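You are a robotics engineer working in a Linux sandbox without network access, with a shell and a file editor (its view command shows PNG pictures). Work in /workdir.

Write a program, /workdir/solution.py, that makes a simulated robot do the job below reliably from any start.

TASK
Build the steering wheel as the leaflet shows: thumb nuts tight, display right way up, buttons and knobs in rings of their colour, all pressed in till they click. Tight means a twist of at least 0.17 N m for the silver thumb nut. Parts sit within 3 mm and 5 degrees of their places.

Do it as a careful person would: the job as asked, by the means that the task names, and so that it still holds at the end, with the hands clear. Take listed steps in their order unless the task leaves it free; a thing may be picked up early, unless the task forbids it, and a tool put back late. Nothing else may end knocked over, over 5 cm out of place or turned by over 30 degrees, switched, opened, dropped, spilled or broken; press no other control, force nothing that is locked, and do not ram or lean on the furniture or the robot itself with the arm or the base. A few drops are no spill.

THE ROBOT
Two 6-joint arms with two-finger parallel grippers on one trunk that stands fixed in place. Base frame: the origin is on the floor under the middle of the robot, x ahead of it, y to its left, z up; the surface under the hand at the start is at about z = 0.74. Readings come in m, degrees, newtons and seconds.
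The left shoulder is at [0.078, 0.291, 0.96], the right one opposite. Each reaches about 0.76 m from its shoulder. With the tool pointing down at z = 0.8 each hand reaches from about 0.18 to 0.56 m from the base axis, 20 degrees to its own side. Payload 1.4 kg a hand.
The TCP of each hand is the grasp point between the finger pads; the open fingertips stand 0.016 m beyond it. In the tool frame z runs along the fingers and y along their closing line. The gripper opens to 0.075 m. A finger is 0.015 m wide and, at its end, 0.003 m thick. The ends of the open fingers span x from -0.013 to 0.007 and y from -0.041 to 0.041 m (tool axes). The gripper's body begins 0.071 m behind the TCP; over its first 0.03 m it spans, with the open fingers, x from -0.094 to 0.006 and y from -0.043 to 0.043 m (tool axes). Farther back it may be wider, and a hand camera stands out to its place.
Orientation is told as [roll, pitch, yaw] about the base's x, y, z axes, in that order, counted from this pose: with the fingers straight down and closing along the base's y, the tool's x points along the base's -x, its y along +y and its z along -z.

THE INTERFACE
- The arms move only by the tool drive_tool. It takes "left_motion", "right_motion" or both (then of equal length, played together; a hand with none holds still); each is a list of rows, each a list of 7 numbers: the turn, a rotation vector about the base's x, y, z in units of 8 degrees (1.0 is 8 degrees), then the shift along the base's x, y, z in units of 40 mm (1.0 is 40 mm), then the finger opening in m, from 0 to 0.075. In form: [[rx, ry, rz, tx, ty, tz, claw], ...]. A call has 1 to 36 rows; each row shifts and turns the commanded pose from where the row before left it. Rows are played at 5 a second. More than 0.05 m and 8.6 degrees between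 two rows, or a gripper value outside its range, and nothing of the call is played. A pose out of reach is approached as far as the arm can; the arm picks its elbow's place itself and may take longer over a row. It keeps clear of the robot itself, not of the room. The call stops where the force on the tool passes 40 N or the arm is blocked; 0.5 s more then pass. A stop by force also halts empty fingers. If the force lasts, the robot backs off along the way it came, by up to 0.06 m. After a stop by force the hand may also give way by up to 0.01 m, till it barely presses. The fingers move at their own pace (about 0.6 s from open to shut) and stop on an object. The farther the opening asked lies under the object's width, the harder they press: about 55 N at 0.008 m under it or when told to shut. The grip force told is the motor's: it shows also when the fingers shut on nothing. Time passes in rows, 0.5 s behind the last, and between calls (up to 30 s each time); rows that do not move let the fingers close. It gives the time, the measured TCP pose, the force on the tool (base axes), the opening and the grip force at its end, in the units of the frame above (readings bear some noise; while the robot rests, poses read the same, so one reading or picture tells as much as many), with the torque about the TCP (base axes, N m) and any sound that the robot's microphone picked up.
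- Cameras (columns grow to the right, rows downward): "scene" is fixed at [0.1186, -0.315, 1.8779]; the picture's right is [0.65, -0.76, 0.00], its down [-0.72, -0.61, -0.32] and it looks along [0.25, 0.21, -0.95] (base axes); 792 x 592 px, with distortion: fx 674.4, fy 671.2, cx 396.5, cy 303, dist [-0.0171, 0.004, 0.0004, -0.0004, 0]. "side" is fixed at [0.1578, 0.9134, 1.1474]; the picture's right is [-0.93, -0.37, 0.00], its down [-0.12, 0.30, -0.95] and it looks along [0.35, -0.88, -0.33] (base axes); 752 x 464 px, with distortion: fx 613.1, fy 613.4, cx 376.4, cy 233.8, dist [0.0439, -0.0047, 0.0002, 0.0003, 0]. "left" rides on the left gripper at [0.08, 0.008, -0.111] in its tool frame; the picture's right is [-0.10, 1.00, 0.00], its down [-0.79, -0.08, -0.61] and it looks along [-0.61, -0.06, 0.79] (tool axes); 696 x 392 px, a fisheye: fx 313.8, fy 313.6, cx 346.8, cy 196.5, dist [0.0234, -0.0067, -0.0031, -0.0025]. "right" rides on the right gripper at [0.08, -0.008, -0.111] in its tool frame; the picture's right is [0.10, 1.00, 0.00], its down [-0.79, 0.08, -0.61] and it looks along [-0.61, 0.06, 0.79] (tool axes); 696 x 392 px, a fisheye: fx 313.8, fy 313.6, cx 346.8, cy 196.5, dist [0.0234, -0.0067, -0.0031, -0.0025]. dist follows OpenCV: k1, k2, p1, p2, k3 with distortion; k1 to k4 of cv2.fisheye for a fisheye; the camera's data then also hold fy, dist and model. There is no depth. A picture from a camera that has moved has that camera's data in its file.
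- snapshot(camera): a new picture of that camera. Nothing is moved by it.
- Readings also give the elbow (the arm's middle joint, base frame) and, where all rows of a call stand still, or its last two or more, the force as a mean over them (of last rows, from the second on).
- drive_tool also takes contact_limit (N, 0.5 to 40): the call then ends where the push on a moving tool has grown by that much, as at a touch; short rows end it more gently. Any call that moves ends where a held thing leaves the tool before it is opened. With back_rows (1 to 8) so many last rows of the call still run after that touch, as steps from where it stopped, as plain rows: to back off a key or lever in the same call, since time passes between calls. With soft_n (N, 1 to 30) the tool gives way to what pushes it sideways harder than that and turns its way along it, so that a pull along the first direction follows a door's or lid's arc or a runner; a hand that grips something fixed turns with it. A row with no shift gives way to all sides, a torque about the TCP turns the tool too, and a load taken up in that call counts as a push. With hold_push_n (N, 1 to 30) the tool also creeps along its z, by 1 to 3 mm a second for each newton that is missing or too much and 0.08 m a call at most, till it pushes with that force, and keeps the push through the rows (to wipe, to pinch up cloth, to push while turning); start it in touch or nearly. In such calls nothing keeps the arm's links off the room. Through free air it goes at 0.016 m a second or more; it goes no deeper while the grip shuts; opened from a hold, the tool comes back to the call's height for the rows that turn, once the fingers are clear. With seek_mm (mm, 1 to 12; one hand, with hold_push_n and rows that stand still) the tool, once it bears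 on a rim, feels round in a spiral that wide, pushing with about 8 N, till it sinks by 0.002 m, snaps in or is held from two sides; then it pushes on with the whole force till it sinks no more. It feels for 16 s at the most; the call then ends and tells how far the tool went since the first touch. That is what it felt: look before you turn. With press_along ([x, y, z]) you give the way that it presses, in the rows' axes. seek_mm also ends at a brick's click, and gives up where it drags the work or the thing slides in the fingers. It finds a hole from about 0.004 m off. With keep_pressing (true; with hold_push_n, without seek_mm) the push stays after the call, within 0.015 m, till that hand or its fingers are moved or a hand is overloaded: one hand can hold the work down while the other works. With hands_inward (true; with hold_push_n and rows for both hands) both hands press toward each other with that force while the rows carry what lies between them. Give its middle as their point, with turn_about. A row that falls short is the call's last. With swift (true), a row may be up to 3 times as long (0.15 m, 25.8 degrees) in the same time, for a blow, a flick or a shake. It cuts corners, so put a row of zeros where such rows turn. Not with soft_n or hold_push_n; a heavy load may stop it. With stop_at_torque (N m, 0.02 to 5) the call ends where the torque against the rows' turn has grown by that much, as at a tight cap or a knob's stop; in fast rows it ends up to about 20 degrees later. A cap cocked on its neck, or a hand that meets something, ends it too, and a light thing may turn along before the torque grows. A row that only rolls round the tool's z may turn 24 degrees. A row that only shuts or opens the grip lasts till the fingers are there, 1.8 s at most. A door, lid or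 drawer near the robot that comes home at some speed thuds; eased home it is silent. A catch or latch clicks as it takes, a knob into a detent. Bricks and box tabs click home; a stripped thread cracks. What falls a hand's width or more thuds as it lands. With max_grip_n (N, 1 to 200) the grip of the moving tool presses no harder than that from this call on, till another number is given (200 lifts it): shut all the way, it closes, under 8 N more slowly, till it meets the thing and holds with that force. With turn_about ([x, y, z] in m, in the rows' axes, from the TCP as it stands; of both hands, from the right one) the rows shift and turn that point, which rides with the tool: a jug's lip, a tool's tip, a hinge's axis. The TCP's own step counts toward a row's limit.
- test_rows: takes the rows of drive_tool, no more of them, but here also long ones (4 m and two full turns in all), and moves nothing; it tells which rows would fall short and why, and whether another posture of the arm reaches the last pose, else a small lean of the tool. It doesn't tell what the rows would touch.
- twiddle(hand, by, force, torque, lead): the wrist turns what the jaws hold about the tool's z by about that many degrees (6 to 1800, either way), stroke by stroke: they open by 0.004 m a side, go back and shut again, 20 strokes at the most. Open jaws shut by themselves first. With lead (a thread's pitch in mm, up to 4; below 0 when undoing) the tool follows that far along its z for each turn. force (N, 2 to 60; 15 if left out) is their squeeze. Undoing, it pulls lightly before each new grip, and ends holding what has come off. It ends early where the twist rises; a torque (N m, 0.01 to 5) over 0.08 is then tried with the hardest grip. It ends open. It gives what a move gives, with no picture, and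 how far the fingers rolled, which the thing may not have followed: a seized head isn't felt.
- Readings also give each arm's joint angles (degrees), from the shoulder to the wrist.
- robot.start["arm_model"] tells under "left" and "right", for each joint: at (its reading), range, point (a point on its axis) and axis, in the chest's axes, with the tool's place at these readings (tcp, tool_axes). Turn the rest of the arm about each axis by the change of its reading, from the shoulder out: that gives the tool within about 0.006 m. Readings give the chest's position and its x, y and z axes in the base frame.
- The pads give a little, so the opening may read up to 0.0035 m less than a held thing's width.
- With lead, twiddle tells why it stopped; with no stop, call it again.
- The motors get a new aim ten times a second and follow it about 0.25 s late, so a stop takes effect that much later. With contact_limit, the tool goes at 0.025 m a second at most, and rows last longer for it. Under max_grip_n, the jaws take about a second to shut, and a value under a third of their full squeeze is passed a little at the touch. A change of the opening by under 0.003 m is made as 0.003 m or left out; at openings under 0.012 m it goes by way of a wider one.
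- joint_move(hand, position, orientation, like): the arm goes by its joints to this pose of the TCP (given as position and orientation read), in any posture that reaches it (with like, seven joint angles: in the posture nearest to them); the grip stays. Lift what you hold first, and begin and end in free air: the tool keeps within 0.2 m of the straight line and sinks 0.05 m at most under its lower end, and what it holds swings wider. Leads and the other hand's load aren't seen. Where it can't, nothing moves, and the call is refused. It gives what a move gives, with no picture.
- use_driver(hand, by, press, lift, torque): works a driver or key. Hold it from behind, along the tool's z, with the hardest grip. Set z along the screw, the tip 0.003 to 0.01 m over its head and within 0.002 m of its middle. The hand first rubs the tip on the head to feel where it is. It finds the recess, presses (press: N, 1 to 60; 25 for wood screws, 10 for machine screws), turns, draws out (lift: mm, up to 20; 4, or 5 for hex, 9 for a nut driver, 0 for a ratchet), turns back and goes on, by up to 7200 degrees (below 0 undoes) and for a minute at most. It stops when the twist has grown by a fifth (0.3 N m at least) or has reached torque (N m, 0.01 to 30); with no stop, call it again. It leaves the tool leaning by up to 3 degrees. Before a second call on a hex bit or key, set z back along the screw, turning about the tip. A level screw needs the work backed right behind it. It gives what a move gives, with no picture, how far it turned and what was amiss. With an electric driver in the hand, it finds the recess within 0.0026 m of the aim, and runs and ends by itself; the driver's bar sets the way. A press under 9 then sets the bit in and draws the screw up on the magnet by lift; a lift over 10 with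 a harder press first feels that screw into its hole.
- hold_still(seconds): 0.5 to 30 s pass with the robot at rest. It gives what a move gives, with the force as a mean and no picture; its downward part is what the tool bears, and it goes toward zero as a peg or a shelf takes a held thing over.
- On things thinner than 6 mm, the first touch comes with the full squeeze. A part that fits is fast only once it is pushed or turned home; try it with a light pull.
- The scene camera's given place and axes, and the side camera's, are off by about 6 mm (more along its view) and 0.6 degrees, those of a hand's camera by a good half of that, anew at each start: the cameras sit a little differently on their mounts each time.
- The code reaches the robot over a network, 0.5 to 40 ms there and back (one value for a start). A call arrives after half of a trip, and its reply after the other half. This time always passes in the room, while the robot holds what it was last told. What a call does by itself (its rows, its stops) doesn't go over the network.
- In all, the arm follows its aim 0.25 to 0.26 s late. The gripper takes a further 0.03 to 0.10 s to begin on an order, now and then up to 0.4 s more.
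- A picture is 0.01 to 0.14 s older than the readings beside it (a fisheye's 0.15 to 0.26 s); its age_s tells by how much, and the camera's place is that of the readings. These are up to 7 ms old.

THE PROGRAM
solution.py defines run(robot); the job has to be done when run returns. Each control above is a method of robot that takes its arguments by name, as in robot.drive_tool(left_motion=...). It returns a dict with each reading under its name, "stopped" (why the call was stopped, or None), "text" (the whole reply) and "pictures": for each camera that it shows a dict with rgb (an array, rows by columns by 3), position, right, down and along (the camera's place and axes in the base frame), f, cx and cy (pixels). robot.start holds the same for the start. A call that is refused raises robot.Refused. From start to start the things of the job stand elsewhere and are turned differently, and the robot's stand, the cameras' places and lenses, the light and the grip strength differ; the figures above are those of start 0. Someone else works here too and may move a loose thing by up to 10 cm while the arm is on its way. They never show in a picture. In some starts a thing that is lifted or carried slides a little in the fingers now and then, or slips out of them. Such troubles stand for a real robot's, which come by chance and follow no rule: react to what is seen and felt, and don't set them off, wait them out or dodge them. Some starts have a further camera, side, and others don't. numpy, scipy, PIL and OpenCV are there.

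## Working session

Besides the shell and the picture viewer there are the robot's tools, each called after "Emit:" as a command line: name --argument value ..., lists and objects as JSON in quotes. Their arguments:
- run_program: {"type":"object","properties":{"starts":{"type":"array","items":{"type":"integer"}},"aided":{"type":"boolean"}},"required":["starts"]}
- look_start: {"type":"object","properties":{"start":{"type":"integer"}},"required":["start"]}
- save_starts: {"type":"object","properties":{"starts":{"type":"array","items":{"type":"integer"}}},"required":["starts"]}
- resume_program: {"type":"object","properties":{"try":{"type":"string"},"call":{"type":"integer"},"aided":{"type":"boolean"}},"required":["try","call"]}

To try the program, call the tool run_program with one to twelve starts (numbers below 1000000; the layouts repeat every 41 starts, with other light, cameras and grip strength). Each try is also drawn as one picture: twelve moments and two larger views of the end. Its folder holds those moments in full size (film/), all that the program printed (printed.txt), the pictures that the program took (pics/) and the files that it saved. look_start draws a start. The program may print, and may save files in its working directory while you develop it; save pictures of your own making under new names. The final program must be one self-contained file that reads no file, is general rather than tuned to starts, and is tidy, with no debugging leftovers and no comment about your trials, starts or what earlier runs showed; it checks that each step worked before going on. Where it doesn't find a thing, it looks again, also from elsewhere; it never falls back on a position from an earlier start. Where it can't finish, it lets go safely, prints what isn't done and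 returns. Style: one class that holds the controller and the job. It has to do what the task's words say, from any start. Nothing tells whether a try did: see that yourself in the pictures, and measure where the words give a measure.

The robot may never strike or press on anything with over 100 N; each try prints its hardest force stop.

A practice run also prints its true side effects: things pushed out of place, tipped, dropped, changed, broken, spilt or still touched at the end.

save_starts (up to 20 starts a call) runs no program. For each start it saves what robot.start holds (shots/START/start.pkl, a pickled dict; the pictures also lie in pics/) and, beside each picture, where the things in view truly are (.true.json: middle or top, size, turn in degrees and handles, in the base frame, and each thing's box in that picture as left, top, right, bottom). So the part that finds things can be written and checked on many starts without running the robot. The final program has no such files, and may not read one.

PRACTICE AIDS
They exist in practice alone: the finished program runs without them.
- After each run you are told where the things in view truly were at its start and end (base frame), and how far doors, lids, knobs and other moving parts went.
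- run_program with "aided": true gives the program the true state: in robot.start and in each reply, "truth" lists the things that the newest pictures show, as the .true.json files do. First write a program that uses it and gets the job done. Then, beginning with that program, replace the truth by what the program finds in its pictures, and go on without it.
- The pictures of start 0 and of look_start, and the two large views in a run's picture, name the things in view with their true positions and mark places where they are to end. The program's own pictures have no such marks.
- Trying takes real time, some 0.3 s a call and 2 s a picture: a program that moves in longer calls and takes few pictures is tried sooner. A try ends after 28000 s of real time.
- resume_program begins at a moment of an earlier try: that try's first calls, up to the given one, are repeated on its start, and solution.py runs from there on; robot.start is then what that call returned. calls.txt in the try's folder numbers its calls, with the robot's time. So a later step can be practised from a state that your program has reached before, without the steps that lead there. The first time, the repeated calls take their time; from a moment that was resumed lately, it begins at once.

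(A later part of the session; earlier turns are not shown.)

```bash
cd /workdir && cat src/p7_core.py
```

```text
# ---------------------------------------------------------------- the controller and the job

PLAY, PLAY_MEMORY, BACKLASH = math.radians(0.35), math.radians(60), math.radians(0.12)
DETOUR = 0.7


def spread_of(*deviations):
    """A pose's covariance from three deviations in mm and three in degrees."""
    return np.diag(np.r_[np.array(deviations[:3]) * MM, np.radians(deviations[3:])] ** 2)


FIT_NOISE = spread_of(0.25, 0.25, 0.25, 0.12, 0.12, 0.12)
SLIDE = spread_of(4, 0.7, 4, 2, 9, 3)


def lever(point, origin):
    """Turns a step about origin into the same step about point."""
    matrix = np.eye(6)
    matrix[:3, 3:] = np.cross(np.eye(3), point - origin).T
    return matrix


def upright(T):
    U, _, V = np.linalg.svd(T[:3, :3])
    return pose(T[:3, 3], U @ V)


def eased(length):
    """The shares of a way of this length after each row; no row goes farther than 1, and the first and last go less."""
    count = 1
    while True:
        speeds = np.minimum(np.minimum(np.arange(1, count + 1) / 2.0, np.arange(count, 0, -1) / 4.0), 1.0)
        if speeds.sum() >= length:
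            return np.cumsum(speeds) / speeds.sum()
        count += 1


def row_length(step):
    return max(np.linalg.norm(step[:3]) / 0.04, math.degrees(np.linalg.norm(step[3:])) / 8, 1e-6)


class Trouble(Exception):
    """A step did not come off."""


class WheelBuilder:
    """Keeps one Kalman filter over the arms' errors, the cameras' mounts and the things' poses, and does the job."""

    def __init__(self, robot):
        self.robot, self.reading = robot, robot.start
        self.fixtures, self.parts = make_fixtures(), make_parts()
        self.things = {item["name"]: item for item in self.fixtures + self.parts}
        self.known, self.seated, self.done, self.presses, self.blocks = set(), [], [], [], []
        self.parked, self.calibrated, self.brought, self.clicked = set(), set(), set(), set()
        self.bare = np.zeros(GRID.shape[:2], bool)
        self.failed_holds, self.false_places = ({name: [] for name in self.things} for _ in range(2))
        self.held, self.clicks, self.random = None, 0, np.random.default_rng(0)
        self.opening = {hand: min(max(self.reading[hand + "_grip_width"], 0.0), WIDE_OPEN) for hand in HANDS}
        self.value, self.carrier, self.slot, self.spread = {}, {}, {}, np.zeros((0, 0))
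        self.told_mount, self.angles, self.aim = {}, {}, {}
        for hand in HANDS:
            told = told_tool(self.reading, hand)
            self.angles[hand], self.aim[hand] = arm_angles(hand, told), told
            self.told_mount[hand] = inverse(told) @ upright(told_camera(self.reading["pictures"][hand]))
            self.believe(hand + " offset", np.zeros(6), np.eye(6) * math.radians(2.0) ** 2)
            self.believe(hand + " play", np.zeros(6), np.eye(6) * PLAY ** 2)
            self.believe(hand + " camera", self.told_mount[hand], spread_of(3.5, 2.5, 4, 0.3, 0.3, 0.3), hand)
            self.believe(hand + " fingers", np.eye(4), spread_of(0.1, 0.1, 0.1, 0.05, 0.05, 0.05), hand)

    # ------------------------------------------------------------ what is believed

    def believe(self, name, value, spread, carrier=None, anchor=None):
        """Starts afresh on six unknowns: joint errors, or a pose in the room or in the carrier's tool frame.
        A pose with an anchor is known against that one."""
        if name not in self.slot:
            self.slot[name] = slice(len(self.spread), len(self.spread) + 6)
            self.spread = np.pad(self.spread, (0, 6))
        rows = self.sensitivity(anchor, value[:3, 3]) if anchor else np.zeros((6, len(self.spread)))
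        slot, shared = self.slot[name], rows @ self.spread
        self.spread[slot, :], self.spread[:, slot] = shared, shared.T
        self.spread[slot, slot] = shared @ rows.T + spread
        self.value[name], self.carrier[name] = value, carrier

    def loosen(self, name, spread):
        self.spread[self.slot[name], self.slot[name]] += spread

    def joint_error(self, hand):
        return self.value[hand + " offset"] + self.value[hand + " play"]

    def tool(self, hand):
        return arm_pose(hand, self.angles[hand] + self.joint_error(hand))[0]

    def base(self):
        """The thing that the seats are measured from."""
        return "wheel plate" if "wheel plate" in self.seated else "jig"

    def seat_of(self, part):
        return self.value[self.base()] @ inverse(self.things[self.base()].get("seat", np.eye(4))) @ part["seat"]

    def where(self, name):
        if name in self.seated:
            return self.seat_of(self.things[name])
        carrier = self.carrier[name]
        return self.value[name] if carrier is None else self.tool(carrier) @ self.value[name]

    def resting(self, part):
        """Where a part is; a round one that lies is taken to have its x downward."""
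        T = self.where(part["name"])
        return T @ spin("z", heading(-T[2, :2]) * lies(part, T))

    def centre(self, item):
        return carry(self.where(item["name"]), middle_of(item))

    def sensitivity(self, name, point):
        """How all the unknowns move a point that rides on this pose."""
        rows, carrier = np.zeros((6, len(self.spread))), self.carrier[name]
        frame = np.eye(3)
        if carrier is not None:
            tool, axes = arm_pose(carrier, self.angles[carrier] + self.joint_error(carrier))
            joints = np.array([np.r_[np.cross(axis, point - origin), axis] for origin, axis in axes]).T
            rows[:, self.slot[carrier + " offset"]] = rows[:, self.slot[carrier + " play"]] = joints
            frame = tool[:3, :3]
        rows[:, self.slot[name]] = lever(point, self.where(name)[:3, 3]) @ np.kron(np.eye(2), frame)
        return rows

    def take_reading(self, reply):
        self.reading = reply
        self.clicks += sum(str(reply.get("heard")).count(sound) for sound in ("snap", "click"))
        for hand in HANDS:
            self.follow(hand, told_tool(reply, hand))

    def follow(self, hand, told):
        """The arm is now read at this pose; the farther it went, the less is known of the play in its joints."""
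        angles = arm_angles(hand, told)
        moved = np.maximum(abs(angles - self.angles[hand]) - math.radians(0.1), 0.0)
        kept, slot = math.exp(-np.linalg.norm(moved) / PLAY_MEMORY), self.slot[hand + " play"]
        self.value[hand + " play"] = self.value[hand + " play"] * kept
        self.spread[slot, :] *= kept
        self.spread[:, slot] *= kept
        self.loosen(hand + " play", np.diag((1 - kept ** 2) * PLAY ** 2 + np.minimum(moved, BACKLASH) ** 2))
        self.angles[hand] = angles

    # ------------------------------------------------------------ measuring in pictures

    def settle(self, seconds):
        self.take_reading(self.robot.hold_still(seconds=seconds))

    def snap(self, camera):
        if camera in HANDS and self.angles[camera][2] < math.radians(-35):
            self.settle(0.7)
        picture = self.robot.snapshot(camera=camera)["pictures"][camera]
        if camera in HANDS:
            self.follow(camera, upright(told_camera(picture)) @ inverse(self.told_mount[camera]))
        elif camera + " camera" not in self.value:
            self.believe(camera + " camera", upright(told_camera(picture)), spread_of(7, 7, 10, 0.6, 0.6, 0.6))
        return {**make_view(picture, self.where(camera + " camera"), self.own_solids(camera)), "name": camera}

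    def own_solids(self, camera):
        """The parts of the robot that may stand in a camera's way."""
        solids = []
        for hand in HANDS:
            tool, axes = arm_pose(hand, self.angles[hand] + self.joint_error(hand))
            solids += moved_shape(tool, gripper_solids(self.reading[hand + "_grip_width"]))
            if hand != camera:
                solids += link_solids(axes) + moved_shape(tool, [prism(rectangle(-94, 103, -45, 45), -190, -90)])
        return solids

    def things_screens(self, but=None):
        return [planes for name in sorted(self.known - {but}) for planes in screens_of(self.things[name]["shape"], self.where(name))]

    def screens(self, view, but=None):
        """The planes of the solids that may hide a thing from a view's camera."""
        own = [] if but == view["name"] + " fingers" else self.own_solids(view["name"])
        return [body["planes"] for body in own] + self.things_screens(but)

    def relation(self, view, name):
        """How the unknowns move a thing against a view's camera, and the covariance of that."""
        point = self.where(name)[:3, 3]
        rows = self.sensitivity(name, point) - self.sensitivity(view["name"] + " camera", point)
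        return rows, rows @ self.spread @ rows.T + spread_of(0.05, 0.05, 0.05, 0.02, 0.02, 0.02)

    def measure(self, view, name, shape=None, tries=0):
        """Fits a thing's edges to a view within what is known of it, beginning there and at so many random poses around."""
        T, view["camera"] = self.where(name), self.where(view["name"] + " camera")
        (rows, doubt), screens = self.relation(view, name), self.screens(view, name)
        distance = np.linalg.norm(T[:3, 3] - view["camera"][:3, 3])
        reach = int(np.clip(2.5 * math.sqrt(np.trace(doubt[:3, :3])) * view["picture"]["f"] / distance, 5, 26))
        starts = [nudge(T, step) for step in [np.zeros(6), *self.random.multivariate_normal(np.zeros(6), doubt, tries)]]
        fits = [fit_shape(view, shape or self.things[name]["shape"], T, doubt, screens, reach, start) for start in starts]
        most = max(fit["count"] for fit in fits)
        for fit in fits:
            step, whole = step_between(T, fit["pose"]), min(fit["count"] / (0.85 * most), 1.0) if fit["count"] >= 20 else 0.0
            fit.update(rows=rows, doubt=doubt, step=step, merit=fit["share"] * whole - 0.004 * step @ np.linalg.solve(doubt, step))
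        return max(fits, key=lambda fit: fit["merit"])

    def accept(self, fit):
        """Lets a fit correct all that is believed."""
        rows, doubt, information = fit["rows"], fit["doubt"], fit["information"]
        tempered = np.linalg.solve(np.eye(6) + information @ FIT_NOISE, information)
        surprise = np.linalg.solve(np.eye(6) + information @ FIT_NOISE, (inverse(doubt) + information) @ fit["step"])
        damping, gain = inverse(np.eye(6) + tempered @ doubt), self.spread @ rows.T
        change = gain @ damping @ surprise
        self.spread = self.spread - gain @ damping @ tempered @ gain.T
        self.spread = (self.spread + self.spread.T) / 2
        for name, slot in self.slot.items():
            value = self.value[name]
            self.value[name] = value + change[slot] if value.ndim == 1 else nudge(value, change[slot])

    def observe(self, view, name, slack=np.zeros((6, 6)), least=0.45, shape=None):
        """Measures a thing and, if enough of its edges are found, believes the result. It may have moved by the slack."""
        fit = self.measure(view, name, shape)
        if fit["merit"] < 0.85 and fit["count"]:
            self.loosen(name, slack)
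            wider = self.measure(view, name, shape, 12)
            small = name in self.things and is_round(self.things[name]) and self.carrier[name]
            if wider["merit"] > max(fit["merit"] + (0.2 if small else 0.08), least):
                fit = wider
            else:
                self.loosen(name, -slack)
        if fit["merit"] > least:
            self.accept(fit)
        return fit["merit"] > least

    def see(self, hand, name):
        """Measures a thing with a hand's camera; if it does not show, once more when the arm has come to rest."""
        if self.observe(self.snap(hand), name):
            return True
        self.settle(1.0)
        self.loosen(hand + " play", np.eye(6) * PLAY ** 2)
        return self.observe(self.snap(hand), name, least=0.6)

    # ------------------------------------------------------------ finding things

    def tops(self):
        names = [name for name in self.things if name in self.known and (name in self.seated or "seat" not in self.things[name])]
        return [(self.where(name), self.things[name]["top"]) for name in names if "top" in self.things[name]]

    def sockets(self, item):
        """Where a part may stand in holes: on a board, or at its seat once it has been brought there."""
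        return [self.where(board["name"]) @ T for board in self.fixtures if board["name"] in self.known
                for kind, T in board.get("sockets", ()) if kind == item.get("kind")] + (
            [self.seat_of(item) @ shift(z=item["proud"] / 2)] if item["name"] in self.brought else [])

    def is_hidden(self, view, item, T, screens):
        point = carry(T, middle_of(item))[None]
        return any(hidden(view["camera"][:3, 3], point, planes, 0.0)[0] or (planes @ np.r_[point[0], 1]).max() < 1.5 * MM for planes in screens)

    def candidates(self, view, item, near=None):
        """The poses that a thing may have in a view, each with a score for its colours and its edges."""
        view["camera"] = self.where(view["name"] + " camera")
        screens, found = self.screens(view, item["name"]), []
        blind = screens_of(self.things["leaflet"]["shape"], self.where("leaflet")) if "leaflet" in self.known else ()
        for option in sightings(view, item, self.tops() if "seat" in item else (), self.sockets(item), near, blind):
            rivals = sum(other["rest"] == option["rest"] for other in found)
            if (len(found) < 10 or rivals < 3) and not self.is_hidden(view, item, option["pose"], screens):
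                reach = 10 if near else 6
                fit = fit_shape(view, item["shape"], option["pose"], spread_of(3, 3, 0.1, 0.1, 0.1, 4), screens, reach)
                found.append({**option, **fit, "item": item, "score": option["paint"] * (0.5 + 0.5 * min(fit["share"], 1.0))})
        return found

    def spot(self, view, items):
        """Looks for these things in a view and believes those that show clearly, the large ones first."""
        before = {item["name"]: self.where(item["name"])[:3, 3] for item in items if item["name"] in self.value}

        def rank(option):
            stayed = np.linalg.norm(option["pose"][:3, 3] - before.get(option["item"]["name"], 0.0)) < 0.025
            return -option["score"] * (1.3 if stayed else 1.0)

        for _, group in itertools.groupby(items, lambda item: (item.get("kind") is None, item.get("kind") == "plate")):
            for best in sorted((option for item in group for option in self.candidates(view, item)), key=rank):
                item, T = best["item"], best["pose"]
                if (best["score"] > 0.4 and item["name"] not in self.known and not self.is_hidden(view, item, T, self.screens(view))
                        and all(np.linalg.norm(T[:3, 3] - false) > 0.025 for false in self.false_places[item["name"]])):
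                    self.note(view, best)

    def note(self, view, sighting):
        name, tilt = sighting["item"]["name"], 9 if lies(sighting["item"], sighting["pose"]) else 0.2
        self.believe(name, sighting["pose"], spread_of(25, 25, 0.4, tilt, tilt, 9))
        self.known.add(name)
        rows, doubt = self.relation(view, name)
        firm = sighting["information"] + inverse(spread_of(3, 3, 3, 30, 30, 30))
        self.accept({"rows": rows, "doubt": doubt, "information": firm, "step": np.zeros(6)})

    def look_at(self, hand, target, yaw=0.0, pitch=10.0, distance=0.2):
        """A view of a point from the hand's camera, taken as nearly from this way and distance as the arm can."""
        yaws, pitches, distances = combinations(range(-120, 121, 15), range(-20, 61, 10), distance * np.array([1, 1.2, 1.5, 2]))
        leans = tool_pose((0, 0, 0), heading(target - shoulder_of(hand)) + yaws, pitches)
        cameras = leans @ self.value[hand + " camera"]
        poses = pose(target - unit(cameras[:, :3, 2] - 0.25 * cameras[:, :3, 1]) * distances[:, None] - cameras[:, :3, 3]) @ leans
        ease = self.ease(hand, shift(z=-0.02) @ poses, WIDE_OPEN, self.obstacles())
        eyes, solids = (poses @ self.value[hand + " camera"])[:, :3, 3], self.things_screens()
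        covered = sum(hidden(target, eyes, planes, margin) for planes in solids for margin in (0.0, 0.02))
        cost = 3.0 * covered + ((yaws - yaw) / 40) ** 2 + ((pitches - pitch) / 35) ** 2 + ((distances - distance) / 0.08) ** 2
        cost += 100 * np.maximum(0.5 - ease, 0)
        self.opening[hand] = WIDE_OPEN
        if ease[cost.argmin()] > 0:
            self.travel(hand, poses[cost.argmin()])
        return self.snap(hand)

    def take_turn(self, hand):
        """Makes room for this hand and, the first time, learns its errors from several views of the work."""
        self.park(other(hand))
        if hand not in self.calibrated and "jig" in self.known:
            for yaw, pitch, distance in ((0, 0, 0.3), (45, 20, 0.24), (80, -10, 0.28), (0, 35, 0.22), (-45, 20, 0.24), (-80, -10, 0.26)):
                view = self.look_at(hand, carry(self.where("jig"), (0, -0.025, 0.03)), yaw, pitch, distance)
                self.observe(view, hand + " fingers", least=0.3, shape=finger_edges(self.reading[hand + "_grip_width"]))
                if self.observe(view, self.base()):
                    self.calibrated.add(hand)

    def distrust(self, hand):
        """Has this hand learn its errors anew."""
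        self.calibrated.discard(hand)
        self.loosen(hand + " offset", np.eye(6) * math.radians(0.7) ** 2)

    def views_of_the_bench(self):
        """Views that show the whole bench between them: from above with the arms aside, then from the hands."""
        for hand in HANDS:
            self.park(hand)
        yield self.snap("scene")
        for hand in HANDS:
            self.take_turn(hand)
            for angle, reach in ((30, 0.4), (0, 0.55), (-30, 0.5), (-45, 0.33), (-5, 0.3)):
                target = shoulder_of(hand) * (1, 1, 0) + carry(spin("z", angle * side_of(hand)), (reach, 0, TABLE))
                yield self.look_at(hand, target, 0, 0, 0.33)
                if angle == 0:
                    yield self.snap("scene")

    def search(self, items):
        """Looks all over the bench until these things are found."""
        self.known -= {item["name"] for item in items}
        for view in self.views_of_the_bench():
            self.spot(view, [item for item in items if item["name"] not in self.known])
            if view["name"] == "scene":
                bench = (seen_at(view, colours_of(view)["bench"], GRID) > 0.5).astype(np.uint8)
                self.bare |= cv2.morphologyEx(bench, cv2.MORPH_CLOSE, np.ones((25, 25))) > 0
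            if all(item["name"] in self.known for item in items):
                return
        for item in items:
            self.false_places[item["name"]].clear()

    def inspect(self, hand, part):
        """Looks closely at a part until two views agree on it, and at what is around it."""
        name, target = part["name"], self.centre(part)
        distance = 0.19 + np.linalg.norm(corners_of(part["shape"]), axis=1).max()
        polls = [[{"pose": self.where(name), "score": 0.15}]]
        self.known.discard(name)

        def votes(option):
            return [max((other["score"] for other in poll if alike(part, other["pose"], option["pose"])), default=0.0) for poll in polls]

        for yaw in (40, -40, 0, 80):
            view = self.look_at(hand, target, yaw, 10, distance)
            for item in self.fixtures[1:3] + [self.things[self.base()]]:
                if item["name"] in self.known and np.linalg.norm(self.centre(item) - target) < 0.2:
                    self.observe(view, item["name"], least=0.6)
            polls.append(self.candidates(view, part, (target, 0.13)))
            best = max(polls[-1], key=lambda option: sum(votes(option)) + option["score"] / 10, default={"score": 0.0})
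            if best["score"] > 0.4:
                if not (name in self.known and alike(part, best["pose"], self.where(name)) and self.observe(view, name)):
                    self.note(view, best)
                target = self.centre(part)
                if sum(vote > 0.4 for vote in votes(best)) > 1:
                    break
        if name not in self.known:
            self.false_places[name].append(target)
            raise Trouble(f"the {name} is not where it was")
        for item in self.parts:
            if item["name"] in self.known - {name, *self.seated} and np.linalg.norm(self.centre(item) - target) < 0.07:
                self.observe(view, item["name"], least=0.6)
```

```bash
cd /workdir && cat src/p8_job.py
```

```text
    # ------------------------------------------------------------ moving

    def angles_for(self, hand, T):
        """What the joints read when the tool truly is at T; rather than stretch the elbow straight, the tool leans a little."""
        outward = spin("z", heading(T[:3, 3] - shoulder_of(hand)))
        leans = pose(carry(T, PAD)) @ outward @ spin("y", -np.arange(0, 12, 0.2)) @ outward.T @ pose(-carry(T, PAD))
        angles = arm_angles(hand, leans @ T) - self.joint_error(hand)
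        return angles[np.argmax(np.minimum(angles[:, 2], LOWEST_ANGLES[2] + 0.02))]

    def told_for(self, hand, T):
        return arm_pose(hand, self.angles_for(hand, T))[0]

    def drive(self, hand, path, trust=0.0, **options):
        """Plays a row for each of these read poses. Trust says how far the reading at the end tells where the arm rests."""
        steps = np.array([step_between(A, B) for A, B in zip([self.aim[hand], *path], path)])
        rows = np.column_stack([np.degrees(steps[:, 3:]) / 8, steps[:, :3] / 0.04, np.full(len(path), self.opening[hand])])
        self.parked.discard(hand)
        for first in range(0, len(rows), 36):
            self.take_reading(self.robot.drive_tool(**{hand + "_motion": rows[first:first + 36].tolist()}, **options))
            if self.reading["stopped"] or any("out of reach" in key for key in self.reading):
                trust = 1.0
                break
        self.aim[hand] = nudge(path[-1], trust * step_between(path[-1], told_tool(self.reading, hand)))
        if self.held and self.held["hand"] == hand and self.reading[hand + "_grip_width"] < 0.55 * self.held["width"]:
            name = self.held["part"]["name"]
            self.let_go(self.where(name))
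            self.known.discard(name)
            raise Trouble(f"the {name} slipped out of the fingers")
        return self.reading

    def glide(self, hand, T, pace=0.12, trust=0.7, **options):
        """Goes straight to a true pose; pace is the share of a full row that each row may take."""
        step = step_between(self.aim[hand], self.told_for(hand, T))
        path = [nudge(self.aim[hand], share * step) for share in eased(row_length(step) / pace)]
        return self.drive(hand, path + path[-1:], trust, **options)

    def sink(self, hand, T, pace=0.12):
        """Glides down to a true pose, but no farther than to a firm touch."""
        return self.glide(hand, T, pace, contact_limit=15)

    def obstacles(self, but=()):
        boxes = list(self.blocks)
        for name in sorted(self.known - set(but)):
            if self.carrier[name] is None:
                boxes += boxes_of(self.things[name]["shape"], self.where(name))
        return boxes

    def spikes(self):
        return carry(self.where("jig"), self.things["jig"]["spikes"]) if "jig" in self.known else np.zeros((1, 3))

    def gap_to_robot(self, hand, poses, points):
        """How far these points on the tool stay off the robot, truly and as its readings have it."""
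        told = arm_pose(hand, arm_angles(hand, poses) - self.joint_error(hand))[0]
        return np.minimum(clearance(poses, points, ROBOT_BOXES, 0.03), clearance(told, points, ROBOT_BOXES, 0.03))

    def travel(self, hand, T):
        """Goes to a true pose by way of the joints, rising and swinging out as far as it takes to clear everything."""
        points = np.concatenate(gripper_points(self.opening[hand]))
        if self.held and self.held["hand"] == hand:
            part = self.held["part"]
            points = np.concatenate([points, carry(self.value[part["name"]], corners_of(part["shape"])[::3])])
        boxes, ends, error = self.obstacles(), np.array([self.tool(hand), T]), self.joint_error(hand)
        best, floor = None, ends[:, 2, 3].min()
        for height, bulge in itertools.product(np.arange(floor, max(floor + 0.01, 1.02), 0.02), (0.0, 0.06)):
            raised = [self.angles_for(hand, shift(z=max(height - end[2, 3], 0.0)) @ end) for end in ends]
            halfway = arm_pose(hand, np.mean(raised, 0) + error)[0]
            halfway[:2, 3] += bulge * unit(halfway[:3, 3] - shoulder_of(hand))[:2]
            corners = np.array([self.angles[hand], raised[0], arm_angles(hand, halfway) - error, raised[1], self.angles_for(hand, T)])
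            corners[1:] = np.clip(corners[1:], LOWEST_ANGLES + 0.02, HIGHEST_ANGLES - 0.02)
            legs = [np.linspace(a, b, int(np.degrees(abs(b - a)).max() / 3) + 2)[1:] for a, b in zip(corners, corners[1:])]
            crossing = arm_pose(hand, np.concatenate([corners[1:2], *legs[1:3]]) + error)[0]
            gap = min(clearance(crossing, points, boxes).min(), lowest(crossing, points).min() - TABLE,
                      gap_to_spikes(crossing, self.opening[hand], self.spikes()).min(),
                      self.gap_to_robot(hand, crossing, points).min() * 3)
            if best is None or gap > best[0] + 1 * MM:
                best = gap, legs
            if gap > 0.025:
                break
        way = [self.aim[hand], *arm_pose(hand, np.concatenate(best[1]))[0]]
        steps = [step_between(A, B) for A, B in zip(way, way[1:])]
        ends = np.cumsum([row_length(step) for step in steps])
        places = np.interp(eased(ends[-1] / 0.9) * ends[-1], np.r_[0, ends], np.arange(len(way)))
        path = [nudge(way[index], (place - index) * steps[index])
                for place, index in zip(places, np.minimum(places.astype(int), len(steps) - 1))]
        if self.drive(hand, path + path[-1:], 0.4)["stopped"]:
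            raise Trouble("the arm was stopped on its way")

    def grasp(self, hand, opening):
        self.opening[hand] = min(opening, WIDE_OPEN)
        return self.drive(hand, [self.aim[hand]])[hand + "_grip_width"]

    def park(self, hand):
        if hand not in self.parked:
            self.travel(hand, tool_pose((0.17, 0.56 * side_of(hand), 0.97), 70 * side_of(hand), 8))
            self.parked.add(hand)

    def rise(self, hand, height, pace=0.4):
        self.glide(hand, shift(z=height) @ self.tool(hand), pace)

    def push(self, hand, force, rows=6, **options):
        """Presses straight down with this force."""
        return self.drive(hand, [self.aim[hand]] * rows, 1.0, hold_push_n=force, press_along=[0, 0, -1], **options)

    def touch_down(self, hand, distance, force=3):
        """Comes to rest gently on what lies about this far below."""
        self.push(hand, force, int(distance / 0.003) + 4)

    def press(self, hand, most):
        """Presses straight down from a touch, ever harder until a click or this force, and lets up again.
        The wrist is soft, so each joint is aimed beyond its place by as much as it gives under that force."""
        start, clicks = self.aim[hand], self.clicks
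        angles = arm_angles(hand, start)
        give = GIVE * [np.cross(axis, origin - carry(start, PAD))[2] for origin, axis in arm_pose(hand, angles)[1]]
        for force in range(6, most + 1, 6):
            self.drive(hand, arm_pose(hand, angles + np.outer((force - 3, force, force), give))[0])
            if self.clicks > clicks or self.reading["stopped"]:
                break
        step = step_between(self.aim[hand], start)
        self.drive(hand, [nudge(self.aim[hand], share * step) for share in eased(row_length(step) / 0.5)], 1.0)

    # ------------------------------------------------------------ planning

    def ease(self, hand, poses, openings, boxes):
        """How easily the hand takes each of these poses: 1 with room to spare, below 0 not at all."""
        error = self.joint_error(hand)
        room = np.minimum(*(joint_room(arm_angles(hand, shift(z=rise) @ poses) - error) for rise in (0.0, 0.035)))
        result = np.minimum(room / 16, 1.0)
        sizes = np.round(np.broadcast_to(openings, len(poses)) / 0.003)
        for size in np.unique(sizes[result > 0]):
            chosen = (result > 0) & (sizes == size)
            tools, (fingers, body) = poses[chosen], gripper_points(size * 0.003)
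            finger_gap = np.minimum(clearance(shift(z=3 * MM) @ tools, fingers, boxes, 0.005), lowest(tools, fingers) - TABLE + 3 * MM)
            body_gap = np.minimum.reduce([clearance(tools, body, boxes, 0.016), lowest(tools, body) - TABLE,
                                          gap_to_spikes(tools, size * 0.003, self.spikes()) - 3 * MM, self.gap_to_robot(hand, tools, body)])
            result[chosen] = np.minimum.reduce([result[chosen], finger_gap / 0.004, body_gap / 0.015])
        return result

    def costs(self, hand, places, ways, boxes, spare=SPARE, least=0.1):
        """What it costs to hold a part at each place in each of these ways, with the fingers open by spare more."""
        poses = (places[:, None] @ ways["poses"]).reshape(-1, 4, 4)
        ease = self.ease(hand, poses, opening_for(poses, np.tile(ways["widths"], len(places)), spare), boxes)
        cost = 1.5 * (1 - ease) ** 2 + 0.06 * abs(arm_angles(hand, poses)[:, 5]) + np.where(ease > least, 0.0, np.inf)
        return cost.reshape(len(places), len(ways["poses"]))

    def taking_costs(self, hand, part, places, ways, boxes):
        """The same for a part's own holds, which are made for a part that stands level or for a round one that lies."""
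        suits = np.where(ways["lying"], lies(part, places)[:, None], places[:, 2:3, 2] > 0.97)
        return np.where(suits, self.costs(hand, places, ways, boxes) + ways["fault"], np.inf)

    def seats(self, part):
        return self.seat_of(part) @ spin("z", part["turns"])

    def seating_costs(self, hand, part, ways, boxes):
        """What it costs to seat a part in each of its turns and each of these ways."""
        raised = {**ways, "poses": shift(z=overhang(ways)) @ ways["poses"]}
        engages = (ways["poses"][:, 2, 2] < -0.22) & (overhang(ways) < part["depth"] - 1.5 * MM)
        return np.where(engages, self.costs(hand, self.seats(part), raised, boxes, 0.008, 0.22), np.inf)

    def assembly(self, part):
        """Boxes around all that is built before a part's turn."""
        earlier = self.parts[:[item["name"] for item in self.parts].index(part["name"])]
        return [box for item in earlier if item["kind"] != part["kind"] or item["kind"] == "plate"
                for box in boxes_of(item["shape"], self.seat_of(item))]

    def free_places(self, part):
        """Poses on bare bench, among the other things and in reach, in which a part may be laid down."""
        points, corners = GRID[::6, ::6].reshape(-1, 3), corners_of(part["shape"])
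        size = np.linalg.norm(corners[:, :2], axis=1).max()
        boxes = self.obstacles([part["name"]]) + self.assembly(self.parts[-1]) + ROBOT_BOXES
        room = cv2.distanceTransform(self.bare.astype(np.uint8), cv2.DIST_L2, 5)[::6, ::6].ravel() * GRID_STEP
        room = np.minimum(room, clearance(pose(points), np.zeros((1, 3)), boxes, 0.2))
        reach = np.min([abs(np.linalg.norm((points - shoulder_of(hand))[:, :2], axis=1) - 0.33) for hand in HANDS], axis=0)
        merit = np.where((room > 0.022 + 0.3 * size) & (reach < 0.25), np.minimum(room - size, 0.045) - reach / 10, -np.inf)
        rests = [spin("z", yaw) @ rest for rest in (part["rests"][index] for index in part["lay"])
                 for yaw in ((0,) if is_round(part) and not lies(part, rest) else range(0, 360, 20))]
        places = []
        while len(places) < 24 * len(rests) and merit.max() > -np.inf:
            point = points[merit.argmax()]
            places += [pose(point) @ rest for rest in rests]
            merit[np.linalg.norm(points - point, axis=1) < 0.055] = -np.inf
        places = np.array(places).reshape(-1, 4, 4)
        return places[clearance(places, np.concatenate([corners, corners / 2]), boxes) > 0.014]

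    def stopovers(self, part, boxes):
        """Free places for a part, and what it costs to bring it from each to its seat, with one more stop at most."""
        places, ways, tables = self.free_places(part), part["holds"], []
        for hand in HANDS:
            seating, useful = self.seating_costs(hand, part, ways, boxes).min(0), ways["lying"].copy()
            for cost in (seating + ways["fault"], ways["fault"] + 0.3 * self.random.random(len(seating))):
                useful[np.argsort(cost)[:40]] = True
            tables.append((self.taking_costs(hand, part, places, some(ways, useful), boxes), seating[useful]))
        taking, seating = (np.concatenate(column, -1) for column in zip(*tables))
        onward = (taking + (taking + seating).min(1, keepdims=True)).min(0, initial=np.inf) + DETOUR
        return places, (taking + np.minimum(seating, onward)).min(1) + DETOUR

    def plan(self, part, aside, favourite=None):
        """The hand and the hold to take a part with, for its seat or for a place from which it is easier to; None if there is none."""
        T, now = self.resting(part), self.obstacles([part["name"]])
        later, options = now + self.assembly(part) * aside, []

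        def offer(hand, ways, costs, straight):
            costs = costs + 0.3 * (favourite == other(hand))
            for failed_hand, failed in self.failed_holds[part["name"]]:
                costs += 0.4 * (failed_hand == hand) * (np.linalg.norm((T @ ways["poses"] - failed) * (1, 1, 1, 30), axis=(1, 2)) < 0.7)
            if len(costs):
                options.append({**some(ways, costs.argmin()), "hand": hand, "cost": costs.min(), "straight": straight})

        def cheapest():
            return min(options, key=lambda option: option["cost"], default={"cost": np.inf})

        taking = {hand: self.taking_costs(hand, part, T[None], part["holds"], now)[0] for hand in HANDS}
        for hand in HANDS * (not aside):
            offer(hand, part["holds"], taking[hand] + self.seating_costs(hand, part, part["holds"], now).min(0), True)
        if cheapest()["cost"] > DETOUR + 0.4 and min(costs.min() for costs in taking.values()) < np.inf:
            places, remaining = self.stopovers(part, later)
            for hand in HANDS:
                best = np.argsort(taking[hand])[:min(60, np.isfinite(taking[hand]).sum())]
                laying = self.costs(hand, places, some(part["holds"], best), later) + remaining[:, None]
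                offer(hand, some(part["holds"], best), taking[hand][best] + laying.min(0, initial=np.inf), False)
        if cheapest()["cost"] > 2.2 and "core" in part:
            ways = rough_holds(part, T, top_under(T[:3, 3], self.tops())[0])
            for hand in HANDS:
                offer(hand, ways, self.costs(hand, T[None], ways, now)[0] + ways["fault"] + 2.0, False)
        return cheapest() if cheapest()["cost"] < np.inf else None

    def plan_load(self, aside):
        """Where to take the held part: a free place, or None for its seat."""
        hand, part = self.held["hand"], self.held["part"]
        way, boxes = self.load_way(), self.obstacles() + self.assembly(part) * aside
        straight = self.seating_costs(hand, part, way, boxes).min() if self.held["square"] and not aside else np.inf
        if straight < 1.0:
            return None
        places, remaining = self.stopovers(part, boxes)
        laying = self.costs(hand, places, way, boxes)[:, 0] + np.minimum(remaining, 9.0)
        if min(straight, laying.min(initial=np.inf)) == np.inf:
            raise Trouble(f"the {part['name']} is held askew")
        return None if straight < laying.min(initial=np.inf) else places[laying.argmin()]

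    def plan_drag(self, part):
        """The hand, its first pose and its way for dragging a part, and where that part will end as it trails behind."""
        T, boxes, corners = self.resting(part), self.obstacles([part["name"]]), corners_of(part["shape"])
        top, long = np.r_[self.centre(part)[:2], carry(T, corners)[:, 2].max()], is_long(part)
        drags, options = [], []
        for angle, length, sign in itertools.product(range(0, 360, 15), (0.03, 0.05, 0.07), (1, -1)[:1 + long]):
            move = carry(spin("z", angle), (length, 0, 0))
            lead = sign * unit(T[:3, 0] * (1, 1, 0)) * 0.028 if long else unit(move) * 0.5 * max(corners[:, 0].max() - 0.012, 0.0)
            tail, path = top - lead, []
            for spot in np.linspace(top + lead, top + lead + move, 8):
                tail = spot - unit(spot - tail) * 2 * np.linalg.norm(lead)
                path.append(pose(spot) @ spin("z", long * (heading(spot - tail) - heading(lead))) @ pose(-top - lead) @ T)
            gaps = clearance(np.array(path), corners, boxes, 0.004)
            if gaps.min() >= gaps[0] and unit(lead) @ unit(move) > -0.4:
                for hand in HANDS:
                    out = (path[-1][:3, 3] - shoulder_of(hand)) * (1, 1, 0)
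                    effort = abs(np.linalg.norm(out) - 0.35) + 0.07 * long * abs(unit(out) @ path[-1][:3, 1])
                    drags.append((effort + 0.01 * self.random.random(), hand, top + lead, move, path[-1]))
        leans = touching(tool_pose((0, 0, 0), *combinations(range(0, 360, 15), range(-20, 51, 10), range(-70, 71, 10))))
        for effort, hand, spot, move, end in sorted(drags, key=lambda drag: drag[0])[:16]:
            costs = self.costs(hand, pose(np.linspace(spot, spot + move, 3)), {"poses": leans, "widths": np.zeros(len(leans))}, boxes, 0.0)
            costs = costs.max(0) + leans[:, 2, 2]
            options.append((costs.min() + 30 * effort, hand, pose(spot) @ leans[costs.argmin()], move, end))
        best = min(options, key=lambda option: option[0], default=[np.inf])
        if best[0] == np.inf:
            raise Trouble(f"no hand reaches the {part['name']}")
        return best[1:]

    def load_way(self):
        return one_way(inverse(self.value[self.held["part"]["name"]]), self.held["width"])

    def is_hemmed_in(self, part):
        """Whether what is built before a part's turn would cover it or make it hard to take."""
        gone = [item["name"] for item in self.parts if item["kind"] != part["kind"]] + [part["name"]]
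        now, built, T = self.obstacles(gone), self.assembly(part), self.resting(part)
        rough = rough_holds(part, T, top_under(T[:3, 3], self.tops())[0]) if "core" in part else some(part["holds"], [])

        def easiest(boxes):
            return min(np.r_[self.taking_costs(hand, part, T[None], part["holds"], boxes)[0],
                             self.costs(hand, T[None], rough, boxes)[0] + rough["fault"] + DETOUR].min() for hand in HANDS)

        return clearance(T[None], corners_of(part["shape"]), built)[0] < 0.002 or easiest(now + built) >= max(easiest(now) + 0.3, 1.0)
```

```bash
cd /workdir && cat src/p9_steps.py
```

```text
    # ------------------------------------------------------------ taking and laying down

    def locate(self, part, aside):
        """Looks closely at a part with the hand that is to take it, and gives the plan for that."""
        if part["name"] not in self.known:
            self.search([part])
        if part["name"] not in self.known:
            raise Trouble(f"the {part['name']} is nowhere to be seen")
        way, looked = self.plan(part, aside), []
        hand = way["hand"] if way else min(HANDS, key=lambda hand: np.linalg.norm(self.centre(part) - shoulder_of(hand)))
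        while hand not in looked:
            looked.append(hand)
            self.take_turn(hand)
            self.inspect(hand, part)
            way = self.plan(part, aside, hand)
            hand = way["hand"] if way else hand
        self.take_turn(hand)
        return way

    def approach(self, hand, name, hold, opening):
        """Brings the tool to just over a pose on a thing, looking at that thing on the way down."""
        def above(height):
            T = self.resting(self.things[name]) @ hold
            return pose(height * unit(UP - T[2, 1] * T[:3, 1])) @ T

        self.opening[hand] = min(opening, WIDE_OPEN)
        self.travel(hand, above(0.045))
        for height in (0.022, 0.011):
            if not self.see(hand, name):
                raise Trouble(f"the {name} does not show under the fingers")
            self.sink(hand, above(height), 0.15)
        return above

    def pick(self, part, way):
        """Takes a part in the planned way, lifts it and sees how it sits in the fingers."""
        name, hand, hold = part["name"], way["hand"], self.resting(part) @ way["poses"]
        opening = float(opening_for(hold, way["widths"]))
        self.failed_holds[name].append((hand, hold))
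        above = self.approach(hand, name, way["poses"], opening)
        self.sink(hand, above(0.0))
        if self.tool(hand)[2, 3] > above(0.007)[2, 3]:
            raise Trouble(f"the fingers met something beside the {name}")
        source, width = self.resting(part), self.grasp(hand, 0.0)
        in_hand = inverse(self.tool(hand)) @ source
        if not 0.8 * part["holds"]["widths"].min() - 1 * MM < width < 1.1 * way["widths"] + 3 * MM:
            self.grasp(hand, opening)
            raise Trouble(f"the fingers did not shut on the {name}")
        self.believe(name, in_hand, spread_of(1.5, 1.5, 1.5, 2, 3, 2), hand)
        self.held = {"hand": hand, "part": part, "width": width, "source": source, "taken at": self.tool(hand), "square": False}
        if source[2, 3] > TABLE + 0.018 and "blocks" in part:
            self.blocks.append(box_around(carry(source, at_height(part["blocks"], 0) * MM), heading(source[:3, 0])))
        self.rise(hand, 0.035, 0.3)
        self.held["width"] = self.reading[hand + "_grip_width"]
        view, square = self.snap(hand), squared(part, in_hand, self.held["width"])
        if square is not None:
            to_beat = -1.0 if alike(part, in_hand, square) else self.measure(view, name)["merit"] - 0.1
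            self.believe(name, square, spread_of(1.5, 1.0, 1.5, 1.5, 3, 1.5), hand)
            self.held["square"] = self.measure(view, name)["merit"] > to_beat
        if not self.held["square"]:
            self.believe(name, in_hand, spread_of(1.5, 1.5, 1.5, 3, 3, 3), hand)
        self.observe(view, name, SLIDE if self.held["square"] else spread_of(3, 3, 3, 12, 12, 12))
        self.failed_holds[name].pop()
        self.clicked.discard(name)

    def drag(self, part):
        """Draws a part that no hand can take into easier reach, with the shut fingers on its top."""
        name, T = part["name"], self.resting(part)
        hand, start, move, end = self.plan_drag(part)
        self.take_turn(hand)
        self.approach(hand, name, inverse(T) @ start, 0.0)
        self.touch_down(hand, 0.013)
        self.glide(hand, pose(move) @ self.tool(hand), 0.1, 1.0, hold_push_n=6, press_along=[0, 0, -1])
        self.rise(hand, 0.04)
        self.believe(name, end, spread_of(20, 20, 3, 5, 5, 20))

    def load_at(self, T, height=0.0):
        """The tool's pose that puts the held part this high over the pose T."""
        return shift(z=height) @ T @ inverse(self.value[self.held["part"]["name"]])

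    def let_go(self, T):
        """The held part is at T from now on."""
        self.believe(self.held["part"]["name"], T, spread_of(3, 3, 3, 3, 3, 5), anchor=self.held["hand"] + " fingers")
        self.held = None

    def release(self, T):
        hand, width = self.held["hand"], self.held["width"]
        self.let_go(T)
        self.grasp(hand, width + 0.011)
        self.rise(hand, 0.04)

    def lay_down(self, place):
        """Sets the held part down at this pose, by feel."""
        hand, name = self.held["hand"], self.held["part"]["name"]
        self.travel(hand, self.load_at(place, 0.03))
        self.observe(self.snap(hand), name, SLIDE)
        self.sink(hand, self.load_at(place, 0.012))
        self.touch_down(hand, 0.012, 1.5)
        self.release(place)

    # ------------------------------------------------------------ seating

    def see_base(self, view):
        return self.observe(view, self.base(), spread_of(0.6, 0.6, 0.3, 0.2, 0.2, 0.5))

    def look_at_work(self, hand):
        """Measures the held part and the work in one view, and tells whether the work showed."""
        view, name = self.snap(hand), self.held["part"]["name"]
        self.loosen(name, spread_of(0.2, 0.1, 0.2, 0.2, 0.4, 0.2))
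        self.observe(view, name, SLIDE)
        return self.see_base(view)

    def height_over_seat(self):
        """How high the held part is over its seat, as read and as seen; the arm may be bent by a load, so nothing is learnt."""
        hand, part = self.held["hand"], self.held["part"]
        value, spread = dict(self.value), self.spread.copy()
        read = self.where(part["name"])[2, 3] - self.seat_of(part)[2, 3]
        self.loosen(hand + " play", np.eye(6) * PLAY ** 2)
        self.look_at_work(hand)
        seen = self.where(part["name"])[2, 3] - self.seat_of(part)[2, 3]
        self.value, self.spread = value, spread
        return (read + seen) / 2

    def insert(self):
        """Brings the held part over its seat and lets it find its way in."""
        hand, part, clicks = self.held["hand"], self.held["part"], self.clicks
        name, depth, plate = part["name"], part["depth"], part["kind"] == "plate"
        proud = 0.0 if plate else max(part["proud"], overhang(self.load_way())[0])
        twist = spin("z", part["turns"][self.seating_costs(hand, part, self.load_way(), self.obstacles()).argmin()])

        def above(height):
            """A leaning tool slides forward when it touches, so it aims a little short."""
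            T = self.load_at(self.seat_of(part) @ twist, depth + height)
            return shift(*-4 * MM * T[:2, 2] * np.linalg.norm(T[:2, 2])) @ T

        def is_in():
            return self.clicks > clicks or self.height_over_seat() < proud + (0.4 if plate else 0.55) * (depth - proud)

        top = max(0.04, self.seat_of(part)[2, 3] + 0.085 - (above(0.0) @ self.value[hand + " camera"])[2, 3])
        self.travel(hand, above(top))
        self.brought.add(name)
        for width in (5, 7, 9):
            seen = self.look_at_work(hand)
            for height in (top / 2, 0.009):
                self.sink(hand, above(height), 0.15)
                seen |= self.look_at_work(hand)
            if not seen:
                self.distrust(hand)
                raise Trouble(f"the seat of the {name} does not show")
            for _ in range(3):
                self.sink(hand, above(0.004), 0.05)
                miss = step_between(self.where(name), above(0.004) @ self.value[name])
                if np.linalg.norm(miss[:2]) < 1 * MM:
                    break
            if np.linalg.norm(miss[:2]) > 4 * MM or np.linalg.norm(miss[3:]) > math.radians(9):
                raise Trouble(f"the {name} cannot be brought over its seat")
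            self.touch_down(hand, depth - proud + 0.004)
            if is_in():
                return
            self.push(hand, 8, 2, seek_mm=width)
            if is_in():
                return
            self.push(hand, 2)
            self.rise(hand, max(above(0.7 * top)[2, 3] - self.tool(hand)[2, 3], 0.005), 0.15)
        raise Trouble(f"the {name} does not go in")

    def seat(self):
        """Seats the held part, tries to press it home at once, and lets it go."""
        hand, part, clicks = self.held["hand"], self.held["part"], self.clicks
        self.insert()
        if part["kind"] in CLICKING and self.clicks == clicks:
            self.press(hand, 30)
        if self.clicks > clicks:
            self.clicked.add(part["name"])
        self.push(hand, 2)
        self.release(self.where(part["name"]))
        return hand

    def seen_at_seat(self, hand, part):
        """How far a part is seen from its seat, in the room's axes; None where it does not show there."""
        view = self.snap(hand)
        self.see_base(view)
        view["camera"], seat = self.where(hand + " camera"), self.seat_of(part)
        screens, doubt = self.screens(view, part["name"]), spread_of(0.6, 0.6, 4, 1.5, 1.5, 1)
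        fits = [fit_shape(view, part["shape"], seat, doubt, screens, 6, shift(z=z) @ seat) for z in np.arange(0, 0.013, 0.003)]
        fit = max(fits, key=lambda fit: fit["share"])
        return step_between(seat, fit["pose"]) if fit["share"] > part["shows"] and fit["count"] > 15 else None

    def confirm(self, hand, part):
        """Counts a part as seated if it is seen down at its seat, from where the hand is or from elsewhere; gives its height there."""
        name = part["name"]
        if name in self.seated:
            self.seated.remove(name)
        self.known.add(name)
        self.believe(name, self.seat_of(part), spread_of(0.5, 0.5, 0.3, 0.15, 0.15, 1), anchor=self.base())
        for yaw in (None, 50, -50):
            if yaw is not None:
                self.look_at(hand, self.seat_of(part)[:3, 3], yaw, 20, 0.17 + np.linalg.norm(corners_of(part["shape"]), axis=1).max())
            off = self.seen_at_seat(hand, part)
            if off is not None and off[2] < part["proud"] + 3 * MM:
                self.seated.append(name)
                return off[2]
        raise Trouble(f"the {name} does not sit at its seat")

    def press_home(self, part):
        """Presses on a seated part with the shut fingers until it clicks, and gives the hand that did."""
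        point, clicks = self.seat_of(part)[:3, 3] + corners_of(part["shape"])[:, 2].max() * UP, self.clicks
        leans = touching(tool_pose((0, 0, 0), *combinations(ANY_TURN, range(-12, 51, 6))))
        way = {"poses": leans, "widths": np.zeros(len(leans))}
        costs = {hand: self.costs(hand, pose([point + 4 * MM * UP]), way, self.obstacles(), 0.0)[0] + 3 * leans[:, 2, 2]
                 + 0.2 * (hand in self.parked) for hand in HANDS}
        hand = min(HANDS, key=lambda hand: costs[hand].min())
        if costs[hand].min() == np.inf:
            raise Trouble(f"no hand can press the {part['name']}")
        on_base = inverse(self.where(self.base())) @ pose(point) @ leans[costs[hand].argmin()]
        self.take_turn(hand)
        self.approach(hand, self.base(), on_base, 0.0)
        self.touch_down(hand, 0.011)
        if self.clicks == clicks:
            self.press(hand, 54)
        if self.clicks > clicks:
            self.clicked.add(part["name"])
        self.rise(hand, 0.045)
        return hand

    # ------------------------------------------------------------ tightening

    def plan_strokes(self, part):
        """The hand, its hold on a nut that is on its stud, and the yaw about which it can turn that nut and by how much."""
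        boxes, options = self.obstacles([part["name"]]), []
        for hand, hold in itertools.product(HANDS, holds([((0, 0), 0, 22, 0)], [4], range(2, 57, 4))["poses"]):
            place = pose(self.seat_of(part)[:3, 3])
            yaws = heading(place[:3, 3] - shoulder_of(hand)) + np.arange(-115, 116, 5)
            free = self.ease(hand, place @ spin("z", yaws) @ hold, 0.036, boxes) > 0.4
            for good, run in itertools.groupby(zip(yaws, free), lambda pair: pair[1]):
                span = [yaw for yaw, _ in run]
                merit = min(span[-1] - span[0], 180) + 200 * -hold[2, 2] - 30 * (hand in self.parked)
                if good and span[-1] - span[0] >= 20:
                    options.append((merit, hand, hold, np.mean(span), min(span[-1] - span[0], 180) / 2))
        if not options:
            raise Trouble(f"no hand can turn the {part['name']}")
        return max(options, key=lambda option: option[0])[1:]

    def tighten(self, part):
        """Runs a nut down stroke by stroke, and tightens it until it holds well over the twist that is asked."""
        hand, hold, middle, most = self.plan_strokes(part)
        rate = 14 * min(1.0, 0.1 / (0.06 + 0.22 * np.linalg.norm(hold[:2, 2])))
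        squeeze, yaw, turned, tight = 0.018, middle, 0.0, False

        def at(angle):
            return pose(self.seat_of(part)[:3, 3]) @ spin("z", angle) @ hold

        def swing(start, end, opening, wait, pace=rate, trust=0.0, **options):
            self.opening[hand] = opening
            shares = np.r_[np.zeros(wait), eased(abs(end - start) / pace), [1.0] * (trust > 0)]
            self.drive(hand, [self.told_for(hand, at(start + share * (end - start))) for share in shares], trust, swift=True, **options)
            return (start + end) / 2 + wrap(heading(self.tool(hand)[:3, 1]) - heading(at((start + end) / 2)[:3, 1]))

        def twists(opening, enough=np.inf):
            """The greatest twist at the wrist after any of some short steps."""
            steps, found = middle + np.linspace(1, -1, 5) * min(20, most), []
            swing(yaw, steps[0], 0.036, 1, trust=0.4)
            for start, end in zip(steps, steps[1:]):
                reached = swing(start, end, opening, 3 * (not found), 5)
                found.append(self.reading[hand + "_torque"][2])
                if found[-1] > enough:
                    break
            return reached, max(found)

        def holds_the_nut():
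            return self.reading[hand + "_grip_width"] > 0.0193 and self.reading[hand + "_gripper_force"] > 5

        self.take_turn(hand)
        self.approach(hand, self.base(), inverse(self.where(self.base())) @ at(yaw), 0.036)
        self.sink(hand, at(yaw))
        yaw, idle = twists(0.036)
        while turned < 11 * 360 and not tight:
            half = most if turned > 80 else min(most, 25)
            swing(yaw, middle + half, 0.036, 1, trust=0.4)
            yaw = swing(middle + half, middle - half, squeeze, 2, stop_at_torque=0.3)
            turned += max(middle + half - yaw, 20)
            if self.reading[hand + "_grip_width"] < squeeze + 0.5 * MM and not holds_the_nut():
                break
            squeeze += np.clip((self.reading[hand + "_gripper_force"] - 24) * 0.07 * MM, -0.5 * MM, 0.5 * MM)
            if self.reading["stopped"] or turned > 6.3 * 360:
                yaw, twist = twists(squeeze - 3.5 * MM, idle + 0.3)
                tight = twist > idle + 0.3 and holds_the_nut()
        self.grasp(hand, 0.036)
        self.rise(hand, 0.04)
        if self.confirm(hand, part) > 3 * MM or not tight:
            raise Trouble(f"the {part['name']} is not tight")

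    # ------------------------------------------------------------ the job

    def recover(self):
        """Gets the hands clear, and lays down what they hold: at a free place, or else where it was taken."""
        for hand in HANDS:
            if hand not in self.parked:
                self.rise(hand, 0.04)
        if self.held:
            try:
                place = self.plan_load(True)
            except Trouble:
                place = self.held["source"]
                if self.costs(self.held["hand"], place[None], self.load_way(), [], 0.0, -0.3).min() == np.inf:
                    place = self.held["taken at"] @ self.value[self.held["part"]["name"]]
            self.lay_down(place)

    def set_down(self):
        """Sets the held part down on whatever is under it."""
        for _ in range(3):
            self.touch_down(self.held["hand"], 0.06)
        self.release(self.where(self.held["part"]["name"]))

    def attempt(self, action, *arguments):
        """Tells whether an action went without trouble."""
        try:
            action(*arguments)
        except (Trouble, self.robot.Refused) as trouble:
            print(f"Trouble: {trouble}.")
            return False
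        return True

    def advance(self, part, aside):
        """Moves a part on by one step: within reach, to a better place, or to its seat and fast."""
        name = part["name"]
        if name not in self.seated:
            way = self.locate(part, aside)
            if np.linalg.norm(self.where(name)[:3, 3] - self.seat_of(part)[:3, 3]) < part["proud"] + 3 * MM:
                hand = min(HANDS, key=lambda hand: hand in self.parked)
            elif way is None:
                return self.drag(part)
            else:
                self.pick(part, way)
                place = self.plan_load(aside)
                if place is not None:
                    return self.lay_down(place)
                hand = self.seat()
            self.confirm(hand, part)
        if part["kind"] == "nut":
            self.tighten(part)
        elif part["kind"] in CLICKING and name not in self.clicked:
            height = self.confirm(self.press_home(part), part)
            self.presses.append(name)
            if name not in self.clicked and (self.presses.count(name) < 3 or height > 1 * MM):
                raise Trouble(f"the {name} did not click")
        self.done.append(name)

    def work_on(self, part, aside=False):
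        """Advances a part and tells whether that went well; if not, gets ready for another try."""
        went_well = self.attempt(self.advance, part, aside)
        if not went_well and not any(self.attempt(self.recover) for _ in range(3)) and self.held:
            self.set_down()
        return went_well

    def survey(self):
        self.search(self.fixtures + self.parts)
        if "jig" not in self.known:
            raise Trouble("the jig is nowhere to be seen")
        corners = np.concatenate([carry(self.where(name), corners_of(self.things[name]["shape"])) for name in self.known])
        among = np.zeros(self.bare.shape, np.uint8)
        cv2.fillConvexPoly(among, cv2.convexHull(((corners - GRID[0, 0])[:, :2] / GRID_STEP).astype(np.int32)), 1)
        self.bare &= among > 0

    def fit(self, parts):
        """Fits the parts of one step, in any order; one that gives trouble waits for the others."""
        waiting = [(part, 18) for part in parts if part["name"] not in self.done]
        while waiting:
            part, patience = waiting.pop(0)
            went_well = self.work_on(part)
            if part["name"] not in self.done and patience > 0:
                waiting.insert(0 if went_well else len(waiting), (part, patience - (1 if went_well else 2)))
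            elif part["name"] not in self.done and part["kind"] == "plate":
                raise Trouble(f"the {part['name']} could not be fitted")

    def check_over(self):
        """Looks at the small parts once more; one that is not at its seat is not done."""
        for part in self.parts:
            if part["kind"] != "plate" and part["name"] in self.done:
                hand = min(HANDS, key=lambda hand: hand in self.parked)
                if not self.attempt(self.confirm, hand, part):
                    self.done.remove(part["name"])

    def build(self):
        self.survey()
        for part in self.parts[1:]:
            for _ in range(4):
                if part["name"] not in self.known or not self.is_hemmed_in(part):
                    break
                self.work_on(part, aside=True)
        for _, step in itertools.groupby(self.parts, lambda part: part["name"] if part["kind"] == "plate" else part["kind"]):
            self.fit(step)
        self.check_over()
        self.fit(self.parts)

    def run(self):
        self.attempt(self.build)
        if self.held:
            self.attempt(self.set_down)
        for hand in HANDS:
            if not self.attempt(self.park, hand):
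                self.attempt(self.rise, hand, 0.1)
        missing = [part["name"] for part in self.parts if part["name"] not in self.done]
        print("Not done: " + ", ".join(missing) + "." if missing else "The steering wheel is built.")


def run(robot):
    WheelBuilder(robot).run()
```

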